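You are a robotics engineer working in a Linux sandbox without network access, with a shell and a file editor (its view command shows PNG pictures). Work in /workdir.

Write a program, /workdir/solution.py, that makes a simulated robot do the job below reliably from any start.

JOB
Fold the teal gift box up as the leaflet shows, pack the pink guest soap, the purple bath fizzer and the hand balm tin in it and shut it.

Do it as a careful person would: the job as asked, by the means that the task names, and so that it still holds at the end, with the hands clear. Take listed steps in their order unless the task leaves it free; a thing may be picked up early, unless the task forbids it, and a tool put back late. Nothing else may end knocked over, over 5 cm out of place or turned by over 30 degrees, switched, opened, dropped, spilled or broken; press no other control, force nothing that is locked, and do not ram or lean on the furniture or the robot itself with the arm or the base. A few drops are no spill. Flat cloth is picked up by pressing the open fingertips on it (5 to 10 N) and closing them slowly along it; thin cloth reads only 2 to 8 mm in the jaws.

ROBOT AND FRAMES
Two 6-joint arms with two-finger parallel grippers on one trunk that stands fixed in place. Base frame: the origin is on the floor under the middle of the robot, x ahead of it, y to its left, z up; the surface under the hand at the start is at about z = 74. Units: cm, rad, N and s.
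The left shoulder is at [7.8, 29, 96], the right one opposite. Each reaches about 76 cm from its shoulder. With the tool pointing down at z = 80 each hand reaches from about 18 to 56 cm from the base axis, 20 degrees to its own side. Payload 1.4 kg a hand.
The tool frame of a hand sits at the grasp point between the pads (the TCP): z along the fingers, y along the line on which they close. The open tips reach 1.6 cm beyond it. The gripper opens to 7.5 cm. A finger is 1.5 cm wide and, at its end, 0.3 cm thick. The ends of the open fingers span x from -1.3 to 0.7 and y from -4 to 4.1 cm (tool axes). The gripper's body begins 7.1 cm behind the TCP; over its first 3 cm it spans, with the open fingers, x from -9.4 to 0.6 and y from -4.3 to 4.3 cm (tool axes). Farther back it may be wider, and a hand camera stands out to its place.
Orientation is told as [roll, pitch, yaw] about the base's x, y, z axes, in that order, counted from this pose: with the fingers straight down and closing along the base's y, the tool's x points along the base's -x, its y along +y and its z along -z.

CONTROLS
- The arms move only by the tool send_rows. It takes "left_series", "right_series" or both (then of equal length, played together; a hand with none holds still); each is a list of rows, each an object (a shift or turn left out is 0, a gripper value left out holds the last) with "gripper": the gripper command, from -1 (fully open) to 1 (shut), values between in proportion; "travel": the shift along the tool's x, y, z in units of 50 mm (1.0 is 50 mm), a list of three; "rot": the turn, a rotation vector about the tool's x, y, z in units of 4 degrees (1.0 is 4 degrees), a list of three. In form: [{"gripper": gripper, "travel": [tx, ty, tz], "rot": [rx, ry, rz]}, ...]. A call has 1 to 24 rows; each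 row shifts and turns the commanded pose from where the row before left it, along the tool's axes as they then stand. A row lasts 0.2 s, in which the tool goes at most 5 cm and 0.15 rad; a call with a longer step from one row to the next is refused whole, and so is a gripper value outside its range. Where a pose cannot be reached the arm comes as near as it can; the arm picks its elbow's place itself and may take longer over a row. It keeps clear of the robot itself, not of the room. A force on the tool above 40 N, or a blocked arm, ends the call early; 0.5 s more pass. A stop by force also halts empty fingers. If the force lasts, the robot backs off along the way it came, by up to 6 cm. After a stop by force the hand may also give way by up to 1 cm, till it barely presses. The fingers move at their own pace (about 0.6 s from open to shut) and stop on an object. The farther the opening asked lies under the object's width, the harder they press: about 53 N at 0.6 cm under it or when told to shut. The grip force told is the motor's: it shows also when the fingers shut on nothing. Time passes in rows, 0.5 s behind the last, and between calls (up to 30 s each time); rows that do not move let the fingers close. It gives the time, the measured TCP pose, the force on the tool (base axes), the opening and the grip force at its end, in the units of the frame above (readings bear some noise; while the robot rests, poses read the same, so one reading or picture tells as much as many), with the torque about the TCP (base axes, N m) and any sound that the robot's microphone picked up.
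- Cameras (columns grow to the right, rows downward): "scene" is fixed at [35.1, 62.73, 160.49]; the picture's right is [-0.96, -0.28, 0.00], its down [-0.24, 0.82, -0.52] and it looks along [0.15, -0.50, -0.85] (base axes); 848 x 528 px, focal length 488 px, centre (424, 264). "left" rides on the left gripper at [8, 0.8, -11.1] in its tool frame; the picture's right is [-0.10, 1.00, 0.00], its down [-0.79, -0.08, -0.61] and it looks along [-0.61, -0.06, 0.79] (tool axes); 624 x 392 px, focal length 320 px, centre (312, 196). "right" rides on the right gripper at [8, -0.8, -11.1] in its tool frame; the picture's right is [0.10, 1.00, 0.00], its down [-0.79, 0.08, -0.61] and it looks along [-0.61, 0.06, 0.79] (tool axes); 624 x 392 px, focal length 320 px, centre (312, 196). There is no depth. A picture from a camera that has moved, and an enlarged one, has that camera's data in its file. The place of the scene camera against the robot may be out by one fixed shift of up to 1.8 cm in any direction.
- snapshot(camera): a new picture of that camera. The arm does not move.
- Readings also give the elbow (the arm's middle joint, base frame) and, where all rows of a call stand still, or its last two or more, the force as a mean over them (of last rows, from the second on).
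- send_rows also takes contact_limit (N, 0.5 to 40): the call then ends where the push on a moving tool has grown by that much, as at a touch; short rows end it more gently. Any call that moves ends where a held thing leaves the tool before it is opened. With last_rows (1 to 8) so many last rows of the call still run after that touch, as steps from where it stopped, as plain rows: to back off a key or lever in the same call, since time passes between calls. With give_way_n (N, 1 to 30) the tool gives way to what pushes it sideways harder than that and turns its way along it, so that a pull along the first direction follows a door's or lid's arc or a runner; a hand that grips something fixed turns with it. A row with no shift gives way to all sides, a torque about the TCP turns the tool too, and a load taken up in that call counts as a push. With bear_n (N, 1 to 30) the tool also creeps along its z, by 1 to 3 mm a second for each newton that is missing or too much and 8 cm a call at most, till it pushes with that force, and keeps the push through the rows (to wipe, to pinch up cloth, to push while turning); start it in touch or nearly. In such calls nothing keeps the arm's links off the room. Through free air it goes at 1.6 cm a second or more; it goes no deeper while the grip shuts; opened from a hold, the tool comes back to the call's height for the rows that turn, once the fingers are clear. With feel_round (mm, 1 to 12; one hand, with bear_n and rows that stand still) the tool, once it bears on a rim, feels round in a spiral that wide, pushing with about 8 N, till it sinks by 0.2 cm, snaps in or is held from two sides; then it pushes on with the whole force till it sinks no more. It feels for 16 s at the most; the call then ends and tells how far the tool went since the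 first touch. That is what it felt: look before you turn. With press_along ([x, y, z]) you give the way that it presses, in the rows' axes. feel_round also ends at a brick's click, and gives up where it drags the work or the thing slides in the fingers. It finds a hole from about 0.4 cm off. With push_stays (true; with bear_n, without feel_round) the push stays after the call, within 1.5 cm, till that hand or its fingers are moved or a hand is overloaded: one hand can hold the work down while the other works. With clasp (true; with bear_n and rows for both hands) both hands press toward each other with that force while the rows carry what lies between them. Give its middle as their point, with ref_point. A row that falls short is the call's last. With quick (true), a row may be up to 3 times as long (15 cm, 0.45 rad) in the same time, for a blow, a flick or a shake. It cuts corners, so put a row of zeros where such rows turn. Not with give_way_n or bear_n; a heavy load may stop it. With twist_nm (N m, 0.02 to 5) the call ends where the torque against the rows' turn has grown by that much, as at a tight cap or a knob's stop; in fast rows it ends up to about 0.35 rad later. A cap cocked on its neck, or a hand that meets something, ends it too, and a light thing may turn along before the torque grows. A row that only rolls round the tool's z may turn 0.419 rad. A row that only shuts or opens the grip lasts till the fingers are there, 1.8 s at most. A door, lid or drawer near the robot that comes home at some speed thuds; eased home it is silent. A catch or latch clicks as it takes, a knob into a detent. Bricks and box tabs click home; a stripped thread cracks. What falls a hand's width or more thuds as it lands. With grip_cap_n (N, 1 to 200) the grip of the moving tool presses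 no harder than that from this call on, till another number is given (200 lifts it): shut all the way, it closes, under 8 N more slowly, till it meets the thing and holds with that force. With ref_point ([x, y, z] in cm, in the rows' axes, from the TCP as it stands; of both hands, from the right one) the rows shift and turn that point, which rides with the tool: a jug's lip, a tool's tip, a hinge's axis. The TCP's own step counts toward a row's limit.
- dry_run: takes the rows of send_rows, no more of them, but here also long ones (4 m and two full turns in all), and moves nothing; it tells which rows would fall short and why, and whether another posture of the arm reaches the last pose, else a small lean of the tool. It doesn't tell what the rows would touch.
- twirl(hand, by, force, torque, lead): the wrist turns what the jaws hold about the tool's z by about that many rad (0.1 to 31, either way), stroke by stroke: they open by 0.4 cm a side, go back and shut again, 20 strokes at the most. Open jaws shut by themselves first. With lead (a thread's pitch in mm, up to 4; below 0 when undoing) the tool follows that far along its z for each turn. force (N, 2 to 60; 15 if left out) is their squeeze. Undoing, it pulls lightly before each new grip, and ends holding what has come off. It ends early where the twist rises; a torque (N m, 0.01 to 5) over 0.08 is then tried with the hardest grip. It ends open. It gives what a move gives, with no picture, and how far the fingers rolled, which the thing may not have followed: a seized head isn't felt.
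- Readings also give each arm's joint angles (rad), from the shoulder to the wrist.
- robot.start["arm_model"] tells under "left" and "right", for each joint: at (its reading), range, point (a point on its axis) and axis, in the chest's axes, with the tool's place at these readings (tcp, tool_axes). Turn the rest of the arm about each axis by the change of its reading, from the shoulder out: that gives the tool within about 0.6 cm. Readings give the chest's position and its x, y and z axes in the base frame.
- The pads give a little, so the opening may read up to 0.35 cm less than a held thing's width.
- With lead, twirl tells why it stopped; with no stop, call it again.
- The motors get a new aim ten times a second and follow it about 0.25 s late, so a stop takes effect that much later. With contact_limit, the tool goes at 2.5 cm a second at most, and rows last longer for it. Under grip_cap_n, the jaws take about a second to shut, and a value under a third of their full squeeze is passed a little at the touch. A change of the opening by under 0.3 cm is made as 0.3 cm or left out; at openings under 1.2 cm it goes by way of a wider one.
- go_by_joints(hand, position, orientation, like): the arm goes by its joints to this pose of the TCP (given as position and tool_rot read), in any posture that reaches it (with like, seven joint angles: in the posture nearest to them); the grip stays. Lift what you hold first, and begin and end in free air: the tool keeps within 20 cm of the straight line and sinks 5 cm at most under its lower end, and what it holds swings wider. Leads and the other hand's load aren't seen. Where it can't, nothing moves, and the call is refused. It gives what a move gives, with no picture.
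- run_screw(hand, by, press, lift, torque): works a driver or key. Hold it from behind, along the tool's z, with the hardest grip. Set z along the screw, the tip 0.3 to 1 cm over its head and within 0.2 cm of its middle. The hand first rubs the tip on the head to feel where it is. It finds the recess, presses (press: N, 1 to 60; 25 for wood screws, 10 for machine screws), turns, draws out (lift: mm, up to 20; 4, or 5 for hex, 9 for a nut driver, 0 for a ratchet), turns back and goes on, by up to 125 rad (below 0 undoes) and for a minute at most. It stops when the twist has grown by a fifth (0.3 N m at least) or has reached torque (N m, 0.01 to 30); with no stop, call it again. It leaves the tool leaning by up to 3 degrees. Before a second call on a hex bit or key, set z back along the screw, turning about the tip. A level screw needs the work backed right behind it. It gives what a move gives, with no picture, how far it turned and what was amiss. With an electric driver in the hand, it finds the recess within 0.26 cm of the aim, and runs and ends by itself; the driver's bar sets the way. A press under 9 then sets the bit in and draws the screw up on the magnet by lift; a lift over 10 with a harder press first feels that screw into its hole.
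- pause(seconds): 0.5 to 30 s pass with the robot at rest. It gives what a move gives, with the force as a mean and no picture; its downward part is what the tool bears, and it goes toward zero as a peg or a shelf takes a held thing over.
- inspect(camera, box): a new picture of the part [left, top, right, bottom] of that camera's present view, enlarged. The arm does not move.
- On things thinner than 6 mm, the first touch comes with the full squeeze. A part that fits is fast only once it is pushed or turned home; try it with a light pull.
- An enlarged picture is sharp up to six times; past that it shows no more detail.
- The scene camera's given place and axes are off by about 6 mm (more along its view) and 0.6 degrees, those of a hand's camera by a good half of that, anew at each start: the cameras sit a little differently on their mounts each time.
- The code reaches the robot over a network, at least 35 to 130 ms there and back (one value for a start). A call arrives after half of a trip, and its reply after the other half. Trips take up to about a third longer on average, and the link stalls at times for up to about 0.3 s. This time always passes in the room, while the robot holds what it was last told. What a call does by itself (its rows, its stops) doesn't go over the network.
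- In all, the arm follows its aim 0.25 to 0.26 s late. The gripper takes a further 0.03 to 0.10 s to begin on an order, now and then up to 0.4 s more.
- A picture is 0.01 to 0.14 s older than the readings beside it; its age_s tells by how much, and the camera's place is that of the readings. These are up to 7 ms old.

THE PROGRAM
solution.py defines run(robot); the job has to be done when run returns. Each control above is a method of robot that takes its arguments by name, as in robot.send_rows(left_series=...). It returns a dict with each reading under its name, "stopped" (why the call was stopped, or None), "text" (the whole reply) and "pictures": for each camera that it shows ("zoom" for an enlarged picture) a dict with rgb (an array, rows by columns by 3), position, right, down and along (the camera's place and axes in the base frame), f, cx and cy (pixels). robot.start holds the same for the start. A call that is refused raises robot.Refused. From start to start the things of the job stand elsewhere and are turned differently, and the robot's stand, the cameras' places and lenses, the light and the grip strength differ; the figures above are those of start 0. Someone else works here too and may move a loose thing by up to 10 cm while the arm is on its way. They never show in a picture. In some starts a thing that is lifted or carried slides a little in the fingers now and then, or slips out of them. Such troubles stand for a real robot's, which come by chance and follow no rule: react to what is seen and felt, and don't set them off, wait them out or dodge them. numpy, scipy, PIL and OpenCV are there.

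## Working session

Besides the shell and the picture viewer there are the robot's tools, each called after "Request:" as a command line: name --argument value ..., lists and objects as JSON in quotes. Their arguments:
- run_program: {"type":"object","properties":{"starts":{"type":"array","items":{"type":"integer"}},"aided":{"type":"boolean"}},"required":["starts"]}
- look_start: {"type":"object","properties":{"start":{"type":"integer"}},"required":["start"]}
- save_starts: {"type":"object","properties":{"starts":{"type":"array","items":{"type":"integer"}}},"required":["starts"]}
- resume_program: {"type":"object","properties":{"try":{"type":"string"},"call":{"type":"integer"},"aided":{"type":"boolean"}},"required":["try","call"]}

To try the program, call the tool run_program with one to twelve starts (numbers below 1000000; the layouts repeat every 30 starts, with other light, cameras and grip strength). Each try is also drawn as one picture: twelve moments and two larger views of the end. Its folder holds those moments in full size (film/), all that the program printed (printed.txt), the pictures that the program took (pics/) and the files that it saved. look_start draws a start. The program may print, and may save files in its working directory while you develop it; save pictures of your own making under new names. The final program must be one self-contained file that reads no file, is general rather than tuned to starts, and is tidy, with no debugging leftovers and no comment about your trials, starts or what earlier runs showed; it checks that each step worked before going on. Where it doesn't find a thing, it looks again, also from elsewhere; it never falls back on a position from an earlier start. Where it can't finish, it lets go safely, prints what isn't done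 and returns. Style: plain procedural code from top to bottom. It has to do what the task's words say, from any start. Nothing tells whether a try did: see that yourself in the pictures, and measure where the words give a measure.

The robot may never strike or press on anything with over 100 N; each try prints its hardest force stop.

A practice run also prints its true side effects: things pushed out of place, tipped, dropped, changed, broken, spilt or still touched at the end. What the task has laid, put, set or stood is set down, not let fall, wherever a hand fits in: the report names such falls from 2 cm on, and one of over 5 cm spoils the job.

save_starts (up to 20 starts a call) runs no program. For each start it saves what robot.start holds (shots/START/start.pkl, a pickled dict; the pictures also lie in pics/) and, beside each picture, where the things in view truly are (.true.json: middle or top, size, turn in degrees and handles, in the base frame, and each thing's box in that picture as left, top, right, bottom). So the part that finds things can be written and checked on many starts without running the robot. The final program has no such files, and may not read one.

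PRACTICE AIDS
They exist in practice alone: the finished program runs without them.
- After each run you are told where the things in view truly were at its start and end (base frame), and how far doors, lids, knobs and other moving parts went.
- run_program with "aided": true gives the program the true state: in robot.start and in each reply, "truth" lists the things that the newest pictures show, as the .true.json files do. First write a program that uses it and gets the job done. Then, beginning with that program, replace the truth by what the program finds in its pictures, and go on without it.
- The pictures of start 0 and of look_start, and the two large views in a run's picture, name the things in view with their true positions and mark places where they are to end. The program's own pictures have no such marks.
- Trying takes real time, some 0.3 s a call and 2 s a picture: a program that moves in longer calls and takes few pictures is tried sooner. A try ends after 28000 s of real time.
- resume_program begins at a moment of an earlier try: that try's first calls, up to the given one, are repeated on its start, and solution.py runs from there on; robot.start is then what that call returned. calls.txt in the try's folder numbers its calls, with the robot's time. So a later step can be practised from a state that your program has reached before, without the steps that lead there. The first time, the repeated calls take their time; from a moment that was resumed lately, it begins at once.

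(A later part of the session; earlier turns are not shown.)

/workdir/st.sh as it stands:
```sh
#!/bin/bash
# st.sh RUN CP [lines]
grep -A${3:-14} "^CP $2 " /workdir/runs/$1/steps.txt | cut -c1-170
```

Request:
run_program --starts '[75,68,105,69,61,93,72,78]' --aided true

```text
start 75: the program ran to its end; ended at 1040 s after 492 calls; force stops 0; side effects: none; picture: runs/075_start75/film.png
truly, at the start (base frame, cm): teal gift box middle [49.4, 32.4, 74.1], turned 151.0 degrees; pink guest soap middle [51.5, -7.3, 75.2], turned -18.0 degrees; teal gift box inside top [49.3, 32.3, 74.3], turned 151.0 degrees; purple bath fizzer middle [55.6, -17.1, 75.1], turned 145.0 degrees; hand balm tin middle [67.4, 4.8, 75.0], turned 108.0 degrees; teal gift box right lid wing middle [29.2, 19.0, 74.1], turned to 0.0 degrees (shut 90.0, open 0.0); teal gift box right back ear middle [33.4, 28.9, 74.1], turned to 0.0 degrees (shut 90.0, open 0.0); teal gift box lid middle [39.2, 13.9, 74.1], turned to -0.0 degrees (shut 90.0, open 0.0); teal gift box back wall middle [44.2, 22.9, 74.1], turned to -0.0 degrees (shut 90.0, open 0.0); teal gift box right side middle [38.6, 38.4, 74.1], turned to 0.0 degrees (shut 90.0, open 0.0); teal gift box lid flap middle [34.4, 5.3, 74.1], turned to 0.0 degrees (shut 90.0, open 0.0); teal gift box left lid wing middle [48.9, 8.2, 74.1], turned to 0.0 degrees (shut 90.0, open 0.0); teal gift box left back ear middle [55.0, 17.1, 74.1], turned to 0.0 degrees (shut 90.0, open 0.0); teal gift box right front ear middle [43.8, 47.8, 74.1], turned to -0.0 degrees (shut 90.0, open 0.0); teal gift box left side middle [60.2, 26.5, 74.1], turned to -0.0 degrees (shut 90.0, open 0.0); teal gift box front wall middle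 [54.6, 41.9, 74.1], turned to -0.0 degrees (shut 90.0, open 0.0)
truly, at the end (base frame, cm): teal gift box middle [41.7, -5.7, 74.1], turned 4.0 degrees; teal gift box left lid wing middle [32.8, -5.8, 77.2], turned to 98.2 degrees (shut 90.0, open 0.0); teal gift box left side middle [32.1, -6.3, 76.8], turned to 89.7 degrees (shut 90.0, open 0.0); teal gift box lid middle [41.7, -5.0, 79.3], turned to 93.6 degrees (shut 90.0, open 0.0); teal gift box left back ear middle [34.5, 1.7, 76.8], turned to 89.5 degrees (shut 90.0, open 0.0); teal gift box wall top middle [42.2, -13.5, 79.5], turned to 83.9 degrees (shut 90.0, open 0.0); teal gift box lid flap middle [42.2, -12.7, 76.9], turned to 86.2 degrees (shut 90.0, open 0.0); teal gift box inner wall middle [42.2, -13.1, 76.9], turned to 95.3 degrees (shut 90.0, open 0.0); teal gift box front wall middle [42.3, -13.8, 76.8], turned to 89.5 degrees (shut 90.0, open 0.0); teal gift box back wall middle [41.2, 2.6, 76.8], turned to 87.7 degrees (shut 90.0, open 0.0); teal gift box right side middle [51.4, -5.0, 76.8], turned to 89.7 degrees (shut 90.0, open 0.0)
truly, parts that move: teal gift box right lid wing turns from 90 (shut) to 0 (open) degrees: 0 at the start, 0 to 172 on the way, 98.4 at the end; teal gift box right back ear turns from 90 (shut) to 0 (open) degrees: 0 at the start, -78.9 to 119.8 on the way, 89.5 at the end; teal gift box lid turns from 90 (shut) to 0 (open) degrees: -0 at the start, -0.7 to 94.6 on the way, 93.6 at the end; teal gift box back wall turns from 90 (shut) to 0 (open) degrees: -0 at the start, -1.3 to 90.5 on the way, 87.7 at the end; teal gift box right side turns from 90 (shut) to 0 (open) degrees: 0 at the start, 0 to 161.5 on the way, 89.7 at the end; teal gift box lid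 flap turns from 90 (shut) to 0 (open) degrees: 0 at the start, 0 to 133.8 on the way, 86.2 at the end; teal gift box left lid wing turns from 90 (shut) to 0 (open) degrees: 0 at the start, 0 to 172 on the way, 98.2 at the end; teal gift box left back ear turns from 90 (shut) to 0 (open) degrees: 0 at the start, -78.9 to 148.5 on the way, 89.5 at the end
The box is folded, packed and shut.

start 68: the program ran to its end; ended at 970 s after 462 calls; force stops 0; side effects: none; picture: runs/075_start68/film.png
truly, at the start (base frame, cm): teal gift box middle [53.0, 31.0, 74.1], turned 126.0 degrees; pink guest soap middle [57.4, -9.9, 75.2], turned 166.0 degrees; teal gift box inside top [52.9, 30.9, 74.3], turned 126.0 degrees; purple bath fizzer middle [33.7, -15.8, 75.1], turned -110.0 degrees; hand balm tin middle [51.2, -17.9, 75.0], turned 108.0 degrees; teal gift box lid middle [36.0, 18.5, 74.1], turned to 0.0 degrees (shut 90.0, open 0.0); teal gift box right lid wing middle [29.1, 27.4, 74.1], turned to 0.0 degrees (shut 90.0, open 0.0); teal gift box lid flap middle [28.1, 12.7, 74.1], turned to 0.0 degrees (shut 90.0, open 0.0); teal gift box back wall middle [44.3, 24.6, 74.1], turned to -0.0 degrees (shut 90.0, open 0.0); teal gift box left lid wing middle [42.4, 9.3, 74.1], turned to 0.0 degrees (shut 90.0, open 0.0); teal gift box right back ear middle [37.1, 34.6, 74.1], turned to 0.0 degrees (shut 90.0, open 0.0); teal gift box left back ear middle [51.6, 14.7, 74.1], turned to 0.0 degrees (shut 90.0, open 0.0); teal gift box right side middle [45.7, 40.9, 74.1], turned to 0.0 degrees (shut 90.0, open 0.0); teal gift box left side middle [60.3, 21.1, 74.1], turned to -0.0 degrees (shut 90.0, open 0.0); teal gift box front wall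 middle [61.8, 37.4, 74.1], turned to -0.0 degrees (shut 90.0, open 0.0); teal gift box right front ear middle [54.4, 47.3, 74.1], turned to -0.0 degrees (shut 90.0, open 0.0)
truly, at the end (base frame, cm): teal gift box left lid wing middle [31.7, -5.6, 77.2], turned to 98.5 degrees (shut 90.0, open 0.0); teal gift box left side middle [30.9, -6.1, 76.8], turned to 89.7 degrees (shut 90.0, open 0.0); teal gift box lid middle [40.5, -4.8, 79.2], turned to 93.9 degrees (shut 90.0, open 0.0); teal gift box left back ear middle [33.4, 1.9, 76.8], turned to 89.5 degrees (shut 90.0, open 0.0); teal gift box wall top middle [41.1, -13.3, 79.5], turned to 84.7 degrees (shut 90.0, open 0.0); teal gift box lid flap middle [41.0, -12.5, 76.8], turned to 85.9 degrees (shut 90.0, open 0.0); teal gift box inner wall middle [41.1, -13.0, 76.9], turned to 94.5 degrees (shut 90.0, open 0.0); teal gift box front wall middle [41.1, -13.7, 76.8], turned to 89.5 degrees (shut 90.0, open 0.0); teal gift box back wall middle [40.1, 2.7, 76.8], turned to 87.8 degrees (shut 90.0, open 0.0); teal gift box right side middle [50.2, -4.9, 76.8], turned to 89.7 degrees (shut 90.0, open 0.0)
truly, parts that move: teal gift box lid turns from 90 (shut) to 0 (open) degrees: 0 at the start, -0.3 to 94.5 on the way, 93.9 at the end; teal gift box right lid wing turns from 90 (shut) to 0 (open) degrees: 0 at the start, 0 to 172 on the way, 98.8 at the end; teal gift box lid flap turns from 90 (shut) to 0 (open) degrees: 0 at the start, 0 to 128.9 on the way, 85.9 at the end; teal gift box back wall turns from 90 (shut) to 0 (open) degrees: -0 at the start, -1.5 to 90.5 on the way, 87.8 at the end; teal gift box left lid wing turns from 90 (shut) to 0 (open) degrees: 0 at the start, 0 to 172 on the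 way, 98.5 at the end; teal gift box right back ear turns from 90 (shut) to 0 (open) degrees: 0 at the start, -78.9 to 118.7 on the way, 89.5 at the end; teal gift box left back ear turns from 90 (shut) to 0 (open) degrees: 0 at the start, -78.9 to 145.9 on the way, 89.5 at the end; teal gift box right side turns from 90 (shut) to 0 (open) degrees: 0 at the start, 0 to 161.5 on the way, 89.7 at the end
The box is folded, packed and shut.

start 105: the program ran to its end; ended at 1119 s after 521 calls; force stops 0; side effects: none; picture: runs/075_start105/film.png
truly, at the start (base frame, cm): teal gift box middle [49.4, 32.4, 74.1], turned 151.0 degrees; pink guest soap middle [51.5, -7.3, 75.2], turned -18.0 degrees; teal gift box inside top [49.3, 32.3, 74.3], turned 151.0 degrees; purple bath fizzer middle [55.6, -17.1, 75.1], turned 145.0 degrees; hand balm tin middle [67.4, 4.8, 75.0], turned 108.0 degrees; teal gift box right back ear middle [33.4, 28.9, 74.1], turned to 0.0 degrees (shut 90.0, open 0.0); teal gift box right lid wing middle [29.2, 19.0, 74.1], turned to 0.0 degrees (shut 90.0, open 0.0); teal gift box back wall middle [44.2, 22.9, 74.1], turned to -0.0 degrees (shut 90.0, open 0.0); teal gift box lid middle [39.2, 13.9, 74.1], turned to -0.0 degrees (shut 90.0, open 0.0); teal gift box right side middle [38.6, 38.4, 74.1], turned to 0.0 degrees (shut 90.0, open 0.0); teal gift box lid flap middle [34.4, 5.3, 74.1], turned to 0.0 degrees (shut 90.0, open 0.0); teal gift box left back ear middle [55.0, 17.1, 74.1], turned to 0.0 degrees (shut 90.0, open 0.0); teal gift box left lid wing middle [48.9, 8.2, 74.1], turned to 0.0 degrees (shut 90.0, open 0.0); teal gift box right front ear middle [43.8, 47.8, 74.1], turned to -0.0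 degrees (shut 90.0, open 0.0); teal gift box left side middle [60.2, 26.5, 74.1], turned to -0.0 degrees (shut 90.0, open 0.0); teal gift box front wall middle [54.6, 41.9, 74.1], turned to -0.0 degrees (shut 90.0, open 0.0)
truly, at the end (base frame, cm): teal gift box left lid wing middle [33.0, -6.0, 77.1], turned to 98.4 degrees (shut 90.0, open 0.0); teal gift box left side middle [32.2, -6.5, 76.8], turned to 89.7 degrees (shut 90.0, open 0.0); teal gift box left back ear middle [34.7, 1.5, 76.8], turned to 89.5 degrees (shut 90.0, open 0.0); teal gift box lid middle [41.8, -5.3, 79.1], turned to 94.7 degrees (shut 90.0, open 0.0); teal gift box wall top middle [42.3, -13.8, 79.5], turned to 82.6 degrees (shut 90.0, open 0.0); teal gift box inner wall middle [42.3, -13.4, 76.9], turned to 96.6 degrees (shut 90.0, open 0.0); teal gift box lid flap middle [42.2, -13.0, 76.6], turned to 85.1 degrees (shut 90.0, open 0.0); teal gift box front wall middle [42.3, -14.2, 76.8], turned to 89.5 degrees (shut 90.0, open 0.0); teal gift box back wall middle [41.4, 2.3, 76.8], turned to 87.8 degrees (shut 90.0, open 0.0); teal gift box right side middle [51.5, -5.5, 76.8], turned to 89.7 degrees (shut 90.0, open 0.0)
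truly, parts that move: teal gift box right back ear turns from 90 (shut) to 0 (open) degrees: 0 at the start, -78.9 to 116.8 on the way, 89.5 at the end; teal gift box right lid wing turns from 90 (shut) to 0 (open) degrees: 0 at the start, 0 to 172 on the way, 98.6 at the end; teal gift box back wall turns from 90 (shut) to 0 (open) degrees: -0 at the start, -1.4 to 90.5 on the way, 87.8 at the end; teal gift box lid turns from 90 (shut) to 0 (open) degrees: -0 at the start, -0.4 to 94.7 on the way, 94.7 at the end; teal gift box right side turns from 90 (shut) to 0 (open) degrees: 0 at the start, 0 to 161.5 on the way, 89.7 at the end; teal gift box lid flap turns from 90 (shut) to 0 (open) degrees: 0 at the start, 0 to 129.6 on the way, 85.1 at the end; teal gift box left back ear turns from 90 (shut) to 0 (open) degrees: 0 at the start, -78.9 to 144.5 on the way, 89.5 at the end; teal gift box left lid wing turns from 90 (shut) to 0 (open) degrees: 0 at the start, 0 to 172 on the way, 98.4 at the end
Trouble with the fizzer: stopped in row 6 (right hand): the held thing left the tool; the commanded pose is now the measured one.
The box is folded, packed and shut.

start 69: the program ran to its end; ended at 887 s after 427 calls; force stops 0; side effects: none; picture: runs/075_start69/film.png
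truly, at the start (base frame, cm): teal gift box middle [48.1, 11.8, 74.1], turned 18.0 degrees; pink guest soap middle [27.8, -25.7, 75.2], turned 158.0 degrees; teal gift box inside top [48.0, 12.0, 74.3], turned 18.0 degrees; purple bath fizzer middle [37.7, -14.0, 75.1], turned -139.0 degrees; hand balm tin middle [62.2, -19.1, 75.0], turned -160.0 degrees; teal gift box left side middle [36.4, 8.0, 74.1], turned to 0.0 degrees (shut 90.0, open 0.0); teal gift box left back ear middle [33.1, 18.2, 74.1], turned to 0.0 degrees (shut 90.0, open 0.0); teal gift box left front ear middle [39.7, -2.2, 74.1], turned to -0.0 degrees (shut 90.0, open 0.0); teal gift box inner wall middle [53.3, -4.1, 74.1], turned to -0.0 degrees (shut 90.0, open 0.0); teal gift box wall top middle [52.4, -1.3, 74.1], turned to -0.0 degrees (shut 90.0, open 0.0); teal gift box left lid wing middle [30.8, 28.7, 74.1], turned to 0.0 degrees (shut 90.0, open 0.0); teal gift box front wall middle [51.5, 1.5, 74.1], turned to -0.0 degrees (shut 90.0, open 0.0); teal gift box back wall middle [44.7, 22.1, 74.1], turned to -0.0 degrees (shut 90.0, open 0.0); teal gift box lid middle [41.6, 31.9, 74.1], turned to 0.0 degrees (shut 90.0, open 0.0); teal gift box right front ear middle [63.1, 5.4, 74.1], turned to -0.0 degrees (shut 90.0, open 0.0); teal gift box right side middle [59.8, 15.6, 74.1], turned to 0.0 degrees (shut 90.0, open 0.0)
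truly, at the end (base frame, cm): teal gift box left lid wing middle [32.3, -6.9, 77.2], turned to 98.7 degrees (shut 90.0, open 0.0); teal gift box left side middle [31.5, -7.4, 76.8], turned to 89.6 degrees (shut 90.0, open 0.0); teal gift box lid middle [41.1, -6.2, 79.3], turned to 93.7 degrees (shut 90.0, open 0.0); teal gift box left back ear middle [34.0, 0.6, 76.8], turned to 89.5 degrees (shut 90.0, open 0.0); teal gift box wall top middle [41.6, -14.7, 79.5], turned to 85.5 degrees (shut 90.0, open 0.0); teal gift box lid flap middle [41.5, -13.9, 76.8], turned to 86.1 degrees (shut 90.0, open 0.0); teal gift box inner wall middle [41.6, -14.4, 76.9], turned to 93.7 degrees (shut 90.0, open 0.0); teal gift box front wall middle [41.6, -15.1, 76.8], turned to 89.5 degrees (shut 90.0, open 0.0); teal gift box back wall middle [40.8, 1.3, 76.8], turned to 87.7 degrees (shut 90.0, open 0.0); teal gift box right side middle [50.8, -6.4, 76.8], turned to 89.6 degrees (shut 90.0, open 0.0)
truly, parts that move: teal gift box left side turns from 90 (shut) to 0 (open) degrees: 0 at the start, 0 to 161.6 on the way, 89.6 at the end; teal gift box left back ear turns from 90 (shut) to 0 (open) degrees: 0 at the start, -78.9 to 159.6 on the way, 89.5 at the end; teal gift box left front ear turns from 90 (shut) to 0 (open) degrees: -0 at the start, -78.9 to 148.1 on the way, 89.6 at the end; teal gift box inner wall turns from 90 (shut) to 0 (open) degrees: -0 at the start, -0 to 109.6 on the way, 93.7 at the end; teal gift box wall top turns from 90 (shut) to 0 (open) degrees: -0 at the start, -0 to 97 on the way, 85.5 at the end; teal gift box left lid wing turns from 90 (shut) to 0 (open) degrees: 0 at the start, 0 to 172 on the way, 98.7 at the end; teal gift box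 front wall turns from 90 (shut) to 0 (open) degrees: -0 at the start, -1.6 to 90.5 on the way, 89.5 at the end; teal gift box back wall turns from 90 (shut) to 0 (open) degrees: -0 at the start, -1.5 to 90.5 on the way, 87.7 at the end
Trouble with the fizzer: stopped in row 9 (right hand): the held thing left the tool; the commanded pose is now the measured one.
The box is folded, packed and shut.

start 61: the program ran to its end; ended at 987 s after 453 calls; force stops 0; side effects: none; picture: runs/075_start61/film.png
truly, at the start (base frame, cm): teal gift box middle [54.2, 24.8, 74.1], turned 31.0 degrees; pink guest soap middle [62.9, -3.1, 75.2], turned -98.0 degrees; teal gift box inside top [54.1, 25.0, 74.3], turned 31.0 degrees; purple bath fizzer middle [51.6, -2.7, 75.1], turned -151.0 degrees; teal gift box left back ear middle [38.1, 27.7, 74.1], turned to 0.0 degrees (shut 90.0, open 0.0); teal gift box left side middle [43.6, 18.5, 74.1], turned to 0.0 degrees (shut 90.0, open 0.0); teal gift box left lid wing middle [33.4, 37.4, 74.1], turned to 0.0 degrees (shut 90.0, open 0.0); teal gift box back wall middle [48.6, 34.1, 74.1], turned to -0.0 degrees (shut 90.0, open 0.0); teal gift box left front ear middle [49.2, 9.3, 74.1], turned to -0.0 degrees (shut 90.0, open 0.0); teal gift box lid middle [43.2, 42.9, 74.1], turned to 0.0 degrees (shut 90.0, open 0.0); teal gift box front wall middle [59.8, 15.5, 74.1], turned to -0.0 degrees (shut 90.0, open 0.0); teal gift box lid flap middle [38.2, 51.3, 74.1], turned to 0.0 degrees (shut 90.0, open 0.0); teal gift box wall top middle [61.3, 13.0, 74.1], turned to -0.0 degrees (shut 90.0, open 0.0); teal gift box right back ear middle [59.1, 40.4, 74.1], turned to 0.0 degrees (shut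 90.0, open 0.0); teal gift box inner wall middle [62.8, 10.5, 74.1], turned to -0.0 degrees (shut 90.0, open 0.0); teal gift box right side middle [64.7, 31.2, 74.1], turned to 0.0 degrees (shut 90.0, open 0.0)
truly, at the end (base frame, cm): teal gift box left side middle [37.8, -6.5, 76.8], turned to 89.7 degrees (shut 90.0, open 0.0); teal gift box left lid wing middle [38.6, -6.0, 77.1], turned to 98.6 degrees (shut 90.0, open 0.0); teal gift box left back ear middle [40.3, 1.5, 76.8], turned to 89.7 degrees (shut 90.0, open 0.0); teal gift box lid middle [47.4, -5.2, 79.1], turned to 94.6 degrees (shut 90.0, open 0.0); teal gift box wall top middle [48.0, -13.7, 79.5], turned to 84.7 degrees (shut 90.0, open 0.0); teal gift box inner wall middle [48.0, -13.3, 76.9], turned to 94.5 degrees (shut 90.0, open 0.0); teal gift box lid flap middle [47.9, -12.9, 76.6], turned to 85.2 degrees (shut 90.0, open 0.0); teal gift box back wall middle [47.0, 2.4, 76.8], turned to 87.8 degrees (shut 90.0, open 0.0); teal gift box front wall middle [48.0, -14.0, 76.8], turned to 89.5 degrees (shut 90.0, open 0.0); teal gift box right side middle [57.1, -5.3, 76.8], turned to 89.7 degrees (shut 90.0, open 0.0)
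truly, parts that move: teal gift box left back ear turns from 90 (shut) to 0 (open) degrees: 0 at the start, -78.9 to 151.9 on the way, 89.7 at the end; teal gift box left side turns from 90 (shut) to 0 (open) degrees: 0 at the start, -4.4 to 161.3 on the way, 89.7 at the end; teal gift box left lid wing turns from 90 (shut) to 0 (open) degrees: 0 at the start, 0 to 171.9 on the way, 98.6 at the end; teal gift box back wall turns from 90 (shut) to 0 (open) degrees: -0 at the start, -1.7 to 90.5 on the way, 87.8 at the end; teal gift box left front ear turns from 90 (shut) to 0 (open) degrees: -0 at the start, -78.9 to 150.3 on the way, 89.6 at the end; teal gift box lid turns from 90 (shut) to 0 (open) degrees: 0 at the start, -1.2 to 94.6 on the way, 94.6 at the end; teal gift box front wall turns from 90 (shut) to 0 (open) degrees: -0 at the start, -0.9 to 90.5 on the way, 89.5 at the end; teal gift box lid flap turns from 90 (shut) to 0 (open) degrees: 0 at the start, 0 to 132.5 on the way, 85.2 at the end
The box is folded, packed and shut.

start 93: the program ran to its end; ended at 879 s after 408 calls; force stops 0; side effects: none; picture: runs/075_start93/film.png
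truly, at the start (base frame, cm): teal gift box middle [48.8, 18.4, 74.1], turned 22.0 degrees; pink guest soap middle [57.4, -26.8, 75.2], turned -153.0 degrees; teal gift box inside top [48.7, 18.6, 74.3], turned 22.0 degrees; purple bath fizzer middle [56.6, -13.9, 75.1], turned 150.0 degrees; hand balm tin middle [66.9, -18.8, 75.0], turned 170.0 degrees; teal gift box left side middle [37.4, 13.8, 74.1], turned to 0.0 degrees (shut 90.0, open 0.0); teal gift box left back ear middle [33.4, 23.8, 74.1], turned to 0.0 degrees (shut 90.0, open 0.0); teal gift box left front ear middle [41.4, 3.9, 74.1], turned to -0.0 degrees (shut 90.0, open 0.0); teal gift box back wall middle [44.8, 28.5, 74.1], turned to -0.0 degrees (shut 90.0, open 0.0); teal gift box left lid wing middle [30.4, 34.2, 74.1], turned to 0.0 degrees (shut 90.0, open 0.0); teal gift box front wall middle [52.8, 8.4, 74.1], turned to -0.0 degrees (shut 90.0, open 0.0); teal gift box wall top middle [54.0, 5.6, 74.1], turned to -0.0 degrees (shut 90.0, open 0.0); teal gift box lid middle [40.9, 38.0, 74.1], turned to -0.0 degrees (shut 90.0, open 0.0); teal gift box inner wall middle [55.0, 2.9, 74.1], turned to -0.0 degrees (shut 90.0, open 0.0); teal gift box right side middle [60.2, 23.0, 74.1], turned to 0.0 degrees (shut 90.0, open 0.0); teal gift box right back ear middle [56.2, 33.0, 74.1], turned to 0.0 degrees (shut 90.0, open 0.0)
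truly, at the end (base frame, cm): teal gift box left side middle [33.8, -5.8, 76.8], turned to 89.7 degrees (shut 90.0, open 0.0); teal gift box left lid wing middle [34.6, -5.3, 77.1], turned to 98.3 degrees (shut 90.0, open 0.0); teal gift box left back ear middle [36.7, 2.1, 76.8], turned to 89.8 degrees (shut 90.0, open 0.0); teal gift box lid middle [43.5, -5.0, 79.1], turned to 94.6 degrees (shut 90.0, open 0.0); teal gift box wall top middle [43.5, -13.6, 79.5], turned to 82.9 degrees (shut 90.0, open 0.0); teal gift box inner wall middle [43.5, -13.2, 76.9], turned to 96.3 degrees (shut 90.0, open 0.0); teal gift box lid flap middle [43.5, -12.7, 76.6], turned to 85.2 degrees (shut 90.0, open 0.0); teal gift box front wall middle [43.5, -13.9, 76.8], turned to 89.5 degrees (shut 90.0, open 0.0); teal gift box back wall middle [43.4, 2.5, 76.8], turned to 87.8 degrees (shut 90.0, open 0.0); teal gift box right side middle [53.1, -5.7, 76.8], turned to 89.7 degrees (shut 90.0, open 0.0)
truly, parts that move: teal gift box left side turns from 90 (shut) to 0 (open) degrees: 0 at the start, -3.9 to 161.5 on the way, 89.7 at the end; teal gift box left back ear turns from 90 (shut) to 0 (open) degrees: 0 at the start, -78.9 to 146.5 on the way, 89.8 at the end; teal gift box left front ear turns from 90 (shut) to 0 (open) degrees: -0 at the start, -78.9 to 152.6 on the way, 89.6 at the end; teal gift box back wall turns from 90 (shut) to 0 (open) degrees: -0 at the start, -0.8 to 90.5 on the way, 87.8 at the end; teal gift box left lid wing turns from 90 (shut) to 0 (open) degrees: 0 at the start, 0 to 172 on the way, 98.3 at the end; teal gift box front wall turns from 90 (shut) to 0 (open) degrees: -0 at the start, -1.3 to 90.5 on the way, 89.5 at the end; teal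 gift box wall top turns from 90 (shut) to 0 (open) degrees: -0 at the start, -0.1 to 94.9 on the way, 82.9 at the end; teal gift box lid turns from 90 (shut) to 0 (open) degrees: -0 at the start, -0.6 to 94.7 on the way, 94.6 at the end
The box is folded, packed and shut.

start 72: the program ran to its end; ended at 934 s after 459 calls; force stops 0; side effects: none; picture: runs/075_start72/film.png
truly, at the start (base frame, cm): teal gift box middle [46.6, 1.7, 74.1], turned 16.0 degrees; pink guest soap middle [33.2, -24.7, 75.2], turned 127.0 degrees; teal gift box inside top [46.6, 1.8, 74.3], turned 16.0 degrees; purple bath fizzer middle [53.7, -24.5, 75.1], turned 91.0 degrees; hand balm tin middle [66.7, -18.0, 75.0], turned -74.0 degrees; teal gift box left front ear middle [37.6, -12.0, 74.1], turned to -0.0 degrees (shut 90.0, open 0.0); teal gift box left back ear middle [31.9, 8.7, 74.1], turned to 0.0 degrees (shut 90.0, open 0.0); teal gift box left side middle [34.7, -1.7, 74.1], turned to 0.0 degrees (shut 90.0, open 0.0); teal gift box left lid wing middle [30.0, 19.3, 74.1], turned to 0.0 degrees (shut 90.0, open 0.0); teal gift box inner wall middle [51.1, -14.5, 74.1], turned to -0.0 degrees (shut 90.0, open 0.0); teal gift box wall top middle [50.3, -11.6, 74.1], turned to -0.0 degrees (shut 90.0, open 0.0); teal gift box front wall middle [49.5, -8.8, 74.1], turned to -0.0 degrees (shut 90.0, open 0.0); teal gift box back wall middle [43.7, 12.1, 74.1], turned to -0.0 degrees (shut 90.0, open 0.0); teal gift box lid middle [40.9, 22.0, 74.1], turned to 0.0 degrees (shut 90.0, open 0.0); teal gift box lid flap middle [38.3, 31.5, 74.1], turned to 0.0 degrees (shut 90.0, open 0.0); teal gift box right back ear middle [55.5, 15.3, 74.1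], turned to 0.0 degrees (shut 90.0, open 0.0)
truly, at the end (base frame, cm): teal gift box left lid wing middle [31.5, -6.2, 77.1], turned to 99.0 degrees (shut 90.0, open 0.0); teal gift box left side middle [30.7, -6.7, 76.8], turned to 89.7 degrees (shut 90.0, open 0.0); teal gift box lid middle [40.4, -5.6, 79.1], turned to 94.4 degrees (shut 90.0, open 0.0); teal gift box left back ear middle [33.4, 1.3, 76.8], turned to 89.5 degrees (shut 90.0, open 0.0); teal gift box wall top middle [40.7, -14.2, 79.5], turned to 85.5 degrees (shut 90.0, open 0.0); teal gift box inner wall middle [40.7, -13.8, 76.9], turned to 93.7 degrees (shut 90.0, open 0.0); teal gift box lid flap middle [40.6, -13.3, 76.6], turned to 85.3 degrees (shut 90.0, open 0.0); teal gift box front wall middle [40.7, -14.5, 76.8], turned to 89.5 degrees (shut 90.0, open 0.0); teal gift box back wall middle [40.1, 1.9, 76.8], turned to 87.8 degrees (shut 90.0, open 0.0); teal gift box right side middle [50.1, -6.0, 76.8], turned to 89.7 degrees (shut 90.0, open 0.0)
truly, parts that move: teal gift box left front ear turns from 90 (shut) to 0 (open) degrees: -0 at the start, -78.9 to 149.8 on the way, 89.6 at the end; teal gift box left back ear turns from 90 (shut) to 0 (open) degrees: 0 at the start, -78.9 to 158.3 on the way, 89.5 at the end; teal gift box left side turns from 90 (shut) to 0 (open) degrees: 0 at the start, 0 to 161.7 on the way, 89.7 at the end; teal gift box left lid wing turns from 90 (shut) to 0 (open) degrees: 0 at the start, 0 to 172 on the way, 99 at the end; teal gift box inner wall turns from 90 (shut) to 0 (open) degrees: -0 at the start, -0 to 108.3 on the way, 93.7 at the end; teal gift box wall top turns from 90 (shut) to 0 (open) degrees: -0 at the start, -0.1 to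 97.3 on the way, 85.5 at the end; teal gift box front wall turns from 90 (shut) to 0 (open) degrees: -0 at the start, -1.9 to 90.5 on the way, 89.5 at the end; teal gift box back wall turns from 90 (shut) to 0 (open) degrees: -0 at the start, -1.2 to 90.5 on the way, 87.8 at the end
Trouble with a wing: the finger missed the card's edge.
Trouble with the tin: stopped in row 8 (right hand): the held thing left the tool; the commanded pose is now the measured one.
The box is folded, packed and shut.

start 78: the program ran to its end; ended at 835 s after 403 calls; force stops 0; side effects: none; picture: runs/075_start78/film.png
truly, at the start (base frame, cm): teal gift box middle [41.6, 11.6, 74.1], turned 17.0 degrees; pink guest soap middle [29.4, -14.4, 75.2], turned -113.0 degrees; teal gift box inside top [41.5, 11.8, 74.3], turned 17.0 degrees; purple bath fizzer middle [48.6, -14.2, 75.1], turned 37.0 degrees; hand balm tin middle [52.4, -26.2, 75.0], turned 71.0 degrees; teal gift box left side middle [29.8, 8.0, 74.1], turned to 0.0 degrees (shut 90.0, open 0.0); teal gift box left back ear middle [26.7, 18.3, 74.1], turned to 0.0 degrees (shut 90.0, open 0.0); teal gift box left front ear middle [32.9, -2.3, 74.1], turned to -0.0 degrees (shut 90.0, open 0.0); teal gift box back wall middle [38.4, 22.0, 74.1], turned to -0.0 degrees (shut 90.0, open 0.0); teal gift box front wall middle [44.7, 1.2, 74.1], turned to -0.0 degrees (shut 90.0, open 0.0); teal gift box left lid wing middle [24.5, 28.9, 74.1], turned to 0.0 degrees (shut 90.0, open 0.0); teal gift box wall top middle [45.6, -1.6, 74.1], turned to -0.0 degrees (shut 90.0, open 0.0); teal gift box inner wall middle [46.4, -4.4, 74.1], turned to -0.0 degrees (shut 90.0, open 0.0); teal gift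 box lid middle [35.4, 31.8, 74.1], turned to 0.0 degrees (shut 90.0, open 0.0); teal gift box right side middle [53.3, 15.2, 74.1], turned to 0.0 degrees (shut 90.0, open 0.0); teal gift box right back ear middle [50.2, 25.5, 74.1], turned to 0.0 degrees (shut 90.0, open 0.0)
truly, at the end (base frame, cm): teal gift box left lid wing middle [32.8, -6.2, 77.2], turned to 98.6 degrees (shut 90.0, open 0.0); teal gift box left side middle [32.0, -6.6, 76.8], turned to 89.7 degrees (shut 90.0, open 0.0); teal gift box lid middle [41.7, -5.6, 79.2], turned to 93.9 degrees (shut 90.0, open 0.0); teal gift box left back ear middle [34.7, 1.3, 76.8], turned to 89.5 degrees (shut 90.0, open 0.0); teal gift box wall top middle [42.0, -14.1, 79.5], turned to 86.1 degrees (shut 90.0, open 0.0); teal gift box lid flap middle [41.9, -13.3, 76.8], turned to 85.9 degrees (shut 90.0, open 0.0); teal gift box inner wall middle [41.9, -13.8, 76.9], turned to 93.1 degrees (shut 90.0, open 0.0); teal gift box front wall middle [42.0, -14.5, 76.8], turned to 89.5 degrees (shut 90.0, open 0.0); teal gift box back wall middle [41.4, 2.0, 76.8], turned to 87.8 degrees (shut 90.0, open 0.0); teal gift box right side middle [51.3, -5.9, 76.8], turned to 89.7 degrees (shut 90.0, open 0.0)
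truly, parts that move: teal gift box left side turns from 90 (shut) to 0 (open) degrees: 0 at the start, 0 to 161.6 on the way, 89.7 at the end; teal gift box left back ear turns from 90 (shut) to 0 (open) degrees: 0 at the start, -78.9 to 155.5 on the way, 89.5 at the end; teal gift box left front ear turns from 90 (shut) to 0 (open) degrees: -0 at the start, -78.9 to 155.7 on the way, 89.6 at the end; teal gift box back wall turns from 90 (shut) to 0 (open) degrees: -0 at the start, -1.1 to 90.5 on the way, 87.8 at the end; teal gift box front wall turns from 90 (shut) to 0 (open) degrees: -0 at the start, -1.3 to 90.5 on the way, 89.5 at the end; teal gift box left lid wing turns from 90 (shut) to 0 (open) degrees: 0 at the start, 0 to 172 on the way, 98.6 at the end; teal gift box wall top turns from 90 (shut) to 0 (open) degrees: -0 at the start, -0.1 to 97.1 on the way, 86.1 at the end; teal gift box inner wall turns from 90 (shut) to 0 (open) degrees: -0 at the start, -0 to 108.4 on the way, 93.1 at the end
The box is folded, packed and shut.
```

```bash
cd /workdir && ./sm.sh
```

```text
== 075_start105
  box [49.1 32.9] 152 off [-0.3 0.5 1.] edge 30.8 -3.0
   1.0@34  STOP 97.7 stopped in row 6 (right hand): the held thing left the tool
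   1.0@34 !! Trouble with the fizzer: stopped in row 6 (right hand): the held thing left the tool
   7.1@495 !! The box is folded, packed and shut.
   strokes 10 agmin 0.96 side-=90/92 side+=94/92 be+=81/80 fe-=81/82 fe+=81/81 be-=86/81 front=88/90 back=32/28 wing-=98/99 wing+=101/100 flap=59/58 back=85/88 lid=116/95 flap=86/85
== 075_start61
  box [54.1 24.5] 31 off [-0.1 -0.3 -0.1] edge 35.4 5.5
   7.1@427 !! The box is folded, packed and shut.
   strokes 4 agmin 0.96 side-=91/91 side+=94/92 be+=82/80 fe-=79/82 fe+=81/81 be-=84/81 front=91/90 back=31/28 wing-=100/99 wing+=102/99 flap=64/60 back=89/88 lid=108/95 flap=86/85
== 075_start68
  box [53.8 31.1] 126 off [0.8 0.1 0.4] edge 28.8 -3.0
   7.1@437 !! The box is folded, packed and shut.
   strokes 7 agmin 0.96 side-=90/91 side+=95/92 be+=82/81 fe-=82/81 fe+=81/81 be-=86/81 front=89/90 back=31/28 wing-=99/99 wing+=104/99 flap=64/56 lid=92/94 flap=86/86 back=87/88
== 075_start69
  box [48.2 12.2] 18 off [0.1 0.4 0.4] edge 20.8 -5.5
   1.0@35  STOP 94.5 stopped in row 9 (right hand): the held thing left the tool
   1.0@35 !! Trouble with the fizzer: stopped in row 9 (right hand): the held thing left the tool
   7.1@401 !! The box is folded, packed and shut.
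   strokes 1 agmin 0.95 side-=90/91 side+=95/92 be+=83/81 fe-=80/81 fe+=81/81 be-=85/83 front=90/90 back=28/28 wing-=100/99 wing+=103/99 flap=62/60 back=89/88 lid=92/94 flap=59/86
== 075_start72
  box [47.3 2.4] 17 off [0.7 0.7 0.8] edge 27.0 7.0
   5.5@294 !! Trouble with a wing: the finger missed the card's edge.
   6.0@384  STOP 861.4 stopped in row 8 (right hand): the held thing left the tool
   6.0@384 !! Trouble with the tin: stopped in row 8 (right hand): the held thing left the tool
   7.1@433 !! The box is folded, packed and shut.
   strokes 1 agmin 0.93 side-=90/91 side+=95/92 be+=83/81 fe-=79/81 fe+=80/81 be-=84/83 front=90/90 back=28/29 wing-=7/7 wing-=101/99 wing+=103/99 flap=62/56 back=90/88 lid=90/94 flap=61/85
== 075_start75
  box [49.1 32.8] 152 off [-0.3 0.4 1.2] edge 30.8 -3.0
   7.1@466 !! The box is folded, packed and shut.
   strokes 10 agmin 0.95 side-=89/91 side+=93/91 be+=82/81 fe-=81/82 fe+=79/81 be-=87/81 front=88/90 back=31/27 wing-=98/99 wing+=99/99 flap=62/58 lid=120/94 back=86/88 flap=86/86
== 075_start78
   0  MISS right 0.7 [0.94, 0.91, 0.94, 1.13, 1.77, 1.93] transit:11<survey:13
  box [40.7 12.2] 18 off [-0.9 0.6 0.9] edge 18.8 1.0
   7.1@377 !! The box is folded, packed and shut.
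   strokes 0 agmin 0.89 side-=90/91 side+=95/91 be+=84/81 fe-=82/82 fe+=80/81 be-=85/82 front=89/90 back=29/29 wing-=101/99 wing+=101/99 flap=66/63 back=88/88 lid=92/94 flap=86/86
== 075_start93
  box [48.5 19.6] 23 off [-0.3 1.2 1.5] edge 32.3 4.5
   7.1@381 !! The box is folded, packed and shut.
   strokes 2 agmin 0.96 side-=92/91 side+=93/92 be+=82/80 fe-=78/82 fe+=81/81 be-=84/81 front=88/90 back=32/29 wing-=100/99 wing+=98/99 flap=64/60 back=89/88 lid=92/95 flap=86/85
```

```bash
cd /workdir && ./st.sh 075_start72 5.5 9; ./st.sh 075_start72 6.0 50 | grep -v None; grep -h -B4 -A9 "STOP" runs/075_start105/steps.txt runs/075_start69/steps.txt | grep -v None| cut -c1-150
```

```text
CP 5.5 call 294 t630 a wing
 637 hold_down:8 R[1.7 19.1 0.6] F[-1. -0.8 -21.5] box[-0. 0.] -1 t29 
 643 catch_edge:9 L[-15.5 24. 0.] F[0.1 -0.3 -4.6] box[-0. 0.] -1 t29 
 645 catch_edge:13 L[-15. 24.2 -0.] F[4.6 -0.5 -3.8] box[-0. 0.] -1 t29 
 646 catch_edge:16 L[-15. 24. 0.] F[3.2 0.1 -2.3] box[-0. 0.] -1 t29 
 647 catch_edge:16 L[-15. 24. 0.] F[3.4 -0.2 -2.8] box[-0. 0.] -1 t29 
 648 catch_edge:16 L[-14.8 24. 0.1] F[-1.8 0.3 -2.] box[-0. 0.] -1 t29 
 649 catch_edge:16 L[-15. 24.2 0.] F[5.5 -0.7 -3.] box[-0. 0.] -1 t29 
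 653 retreat:2 R[1.8 15.8 7.5] F[0.4 -0.4 1.3] box[-0. 0.1] -1 t28 
 656 retreat:2 L[-11.9 28.4 6.5] F[-1.8 2.5 6.5] box[0.5 -1.4] -8 t0 
CP 6.0 call 384 t806 pack
 thing386 soap (array([37.7, -38.1]), 0, 1571) err [-0.5 -0.7 0.2]
 thing386 fizzer (array([47.5, -38.]), 0, 580) err [-0.3 -0.5 -0.]
 thing386 tin (array([55.1, -37.9]), 0, 431) err [-0.2 -0.5 0.]
 thing388 soap (array([37.9, -38.]), -1, 8770) err [-0.3 -0.5 -0.8]
 815 carry:6 R[-4.9 -31.6 1.1] F[0.6 -0.1 -3.4] box[0.1 0.1] -0 t0 
 grip right 4.98
 822 carry:9 R[-0.3 3.7 7.9] F[0.7 -0.1 -0.3] box[0.1 0.1] -0 t0 
 824 carry:10 R[-0.2 3.6 1.4] F[0.7 0.3 -3.5] box[0.1 0.1] -0 t0 
 826 carry:15 R[-0.2 3.7 8.6] F[0.3 -0. 1.] box[0.1 0.1] -0 t0 
 thing396 soap (array([41. , -2.5]), 4, 1428) err [-0.1 -0.1 1.2]
 thing396 fizzer (array([47.9, -37.5]), 0, 784) err [0.1 0.1 -0.]
 thing396 tin (array([55.6, -37.5]), 0, 361) err [0.4 -0.2 0.]
 thing398 fizzer (array([47.8, -37.9]), 0, 4379) err [-0. -0.4 -0.]
 836 carry:6 R[4.9 -32.2 1.2] F[0.6 -0. -2.3] box[0.1 0.1] -0 t0 
 grip right 4.71
 842 carry:9 R[-5.5 -2.8 8.] F[0.4 -0. -0.5] box[0.1 0.1] -0 t0 
 844 carry:10 R[-5.5 -2.8 1.3] F[0.8 0.3 -4.4] box[0.1 0.1] -0 t0 
 846 carry:15 R[-5.5 -2.9 8.8] F[0.5 0.2 0.1] box[0.1 0.1] -0 t0 
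 thing406 soap (array([40.9, -2.5]), 4, 1448) err [-0.2 -0.1 1.2]
 thing406 fizzer (array([36.1, -9.2]), 0, 554) err [0.2 -0.3 0.]
 thing406 tin (array([55.6, -37.4]), 0, 207) err [0.3 -0.1 0.]
 thing408 tin (array([55.6, -37.7]), 0, 4436) err [0.3 -0.3 0.]
 856 carry:6 R[12.7 -32.4 1.3] F[0.3 0.1 -1.7] box[0.1 0.1] -0 t0 
 grip right 5.07
 STOP 861.4 stopped in row 8 (right hand): the held thing left the tool; the commanded pose is now the measured one
 861 carry:9 R[10.2 -22.2 7.5] F[-0. -0.1 0.1] box[0.1 0.1] -0 t0 
!! Trouble with the tin: stopped in row 8 (right hand): the held thing left the tool; the commanded pose is now the measured one.
 865 retreat:2 R[8.2 -22.1 14.7] F[-0.3 0. 1.7] box[0.1 0.1] -0 t0 
 look418 [41.4 -5.9] 3 ag0.96 err[-0. 0.] 0.5
 thing420 soap (array([40.3, -3.5]), 4, 1255) err [-0.8 -1.1 1.2]
 thing420 tin (array([52.9, -32.3]), 0, 443) err [-0.5 -0.5 0.]
 thing422 tin (array([53.6, -32.1]), 0, 3710) err [0.2 -0.3 0.]
 880 carry:6 R[10.9 -27. 1.] F[0.2 0. -1.] box[0. -0.] -0 t0 
 grip right 5.04
 885 carry:9 R[5.4 -2.8 8.] F[0. -0.2 -0.] box[0. -0.] -0 t0 
 887 carry:10 R[5.3 -2.7 1.1] F[0.1 -0.1 -2.1] box[0. -0.] -0 t0 
 889 carry:15 R[5.4 -3. 8.6] F[-0. -0.1 1.] box[0. -0.] -0 t0 
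 thing430 soap (array([41. , -2.5]), 4, 1445) err [-0.1 -0.1 1.2]
 thing430 fizzer (array([36.2, -9.3]), 0, 548) err [0.4 -0.3 0.]
 thing430 tin (array([46.8, -8.5]), 0, 629) err [0.3 -0.1 0.]
 look433 [41.5 -6.] 3 ag0.94 err[0.1 -0.1] 0.5
CP 7.0 call 433 t895 shut
CP 7.1 call 433 t895 the lid
 902 raise_lid:15 L[-0.1 26.5 4.1] F[0.4 -0.6 -0.3] R[0.1 -11.1 -0.1] F[-0. 2.7 -12.3] box[-0.1 0.2] -0 t0 
 908 raise_lid:17 L[-0.1 8.5 12.7] F[0.3 -2.4 -1.5] box[-0.1 0.2] -0 t0 be-=89 back=87 lid=5
 909 push_over:10 L[-0. 7.1 12.1] F[0.1 -2.9 -1.7] box[-0.1 0.2] -0 t0 back=90 lid=10
 910 push_over:10 L[-0.1 6.1 11.5] F[-0.1 -3.1 -1.6] box[0. 0.2] -0 t0 lid=20
 910 push_over:10 L[-0.1 5.1 11.] F[-0.1 -3.2 -2.5] box[0. 0.2] -0 t0 lid=29
 911 push_over:10 L[-0. 4.3 10.5] F[0.1 -3.5 -2.5] box[0. 0.2] -0 t0 lid=39
 thing50 fizzer (array([55.3, -17.]), 0, 3827) err [-0.8 -0.5 0.]
 93 carry:6 R[-29.3 41. 1.1] F[-0.4 -0.3 -1.5] box[0. 0.] -0 t0 
 grip right 4.72
 STOP 97.7 stopped in row 6 (right hand): the held thing left the tool; the commanded pose is now the measured one
 98 carry:9 R[-29.6 49.7 3.8] F[-0.1 -0. -0.2] box[0. 0.] -0 t0 
!! Trouble with the fizzer: stopped in row 6 (right hand): the held thing left the tool; the commanded pose is now the measured one.
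 102 retreat:2 R[-28.1 50.7 11.] F[0.3 0.2 1.8] box[0. 0.] -0 t0 
 look60 [49. 32.6] 152 ag0.99 err[-0.1 0.3] -0.2
 thing62 soap (array([36.7, -37.8]), 0, 1989) err [-0.8 0.2 -0.]
 thing62 fizzer (array([54.4, -17.8]), 0, 435) err [-0.9 -0.3 0.]
 thing64 fizzer (array([54.6, -17.9]), 0, 4571) err [-0.7 -0.5 0.]
 116 carry:6 R[-28.7 41.5 1.] F[-0.4 0. -1.] box[0.1 -0.3] 0 t0 
--
 691 retreat:2 L[1.7 10. 9.2] F[-0.3 0.4 1.4] box[0. 0.2] -0 t0 
 693 roll_front:12 R[-1.9 -5.3 4.3] F[-1.1 0.4 -8.1] box[-0. -0.2] -0 t0 top=84 inner=32
 695 roll_front:12 R[-3.2 -5.6 1.7] F[-0.7 -1. -3.2] box[-0.6 -1.7] -1 t0 front=88 top=95 inner=37
 696 roll_front:12 R[-3.6 -6.8 0.4] F[-0.6 -0.5 -2.9] box[-1. -1.9] 1 t0 top=96 inner=50
 STOP 697.8 stopped in row 2 (right hand): the held thing left the tool; the commanded pose is now the measured one
 698 roll_front:12 R[-3.7 -7.2 0.1] F[0. 0. 0.] box[-1. -1.3] 1 t0 inner=62
 701 roll_front:12 R[-3.5 -7.2 0.3] F[0.4 0.1 0.1] box[-0.9 -0.7] 1 t0 top=87 inner=77
 STOP 702.4 stopped in row 3 (right hand): the held thing left the tool; the commanded pose is now the measured one
 702 roll_front:12 R[-2.8 -6.4 1.] F[0.1 -0. -0.1] box[-0.2 -0.1] -0 t2 
 705 roll_front:17 R[-3.2 -8. 0.6] F[0.1 0.1 1.8] box[-0.5 0.1] -0 t0 front=90 top=75 inner=105
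 grip right 0.82
 707 fold_front:14 R[-3.6 -8.3 0.2] F[0.1 0.1 -4.1] box[-0.8 -0.2] -0 t0 
 SOUND 708.8 heard: click, click
 709 fold_front:14 R[-3.5 -8.3 0.2] F[0.3 0.1 -12.3] box[-0.8 -0.2] -0 t0 top=80 inner=100
 710 fold_front:17 R[-3.6 -8.3 0.1] F[0.2 0.1 -0.] box[-0.8 -0.2] -0 t0 
 712 let_go:2 R[-4.5 -8.4 3.8] F[0.1 0. 1.3] box[-0.8 -0.2] -0 t0 
 720 press_top:5 R[-0.3 -8. 5.4] F[0. -0.3 -24.3] box[-0.8 -0.2] -0 t0 top=88 inner=91
--
 thing49 fizzer (array([37.5, -13.8]), 0, 4101) err [-0.5 -0.2 -0.]
 88 carry:6 R[-18.1 -21.2 1.1] F[0.6 -0.3 -2.6] box[0. 0.] 0 t0 
 grip right 4.71
 STOP 94.5 stopped in row 9 (right hand): the held thing left the tool; the commanded pose is now the measured one
 94 carry:9 R[-17.8 -36.7 4.3] F[0.1 -0.1 -0.1] box[0. 0.] 0 t0 
!! Trouble with the fizzer: stopped in row 9 (right hand): the held thing left the tool; the commanded pose is now the measured one.
 98 retreat:2 R[-19.4 -36.3 11.8] F[-0.1 0.1 1.3] box[0. 0.] 0 t0 
 look59 [48. 12.2] 18 ag0.98 err[-0.2 0.] 0.0
 thing61 soap (array([36.5, -37.4]), 0, 2431) err [-0.4 0.3 0.6]
 thing61 fizzer (array([40.8, -23.]), 0, 339) err [-0.3 -0.1 -0.]
 thing61 tin (array([62.5, -18.9]), 0, 139) err [-0.1 -0.3 -0.]
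 thing63 fizzer (array([40.6, -23.3]), 0, 4323) err [-0.6 -0.3 -0.]
 109 carry:6 R[-17.9 -31.2 1.] F[0.3 -0.2 -1.9] box[0.3 0.] 0 t0 
```

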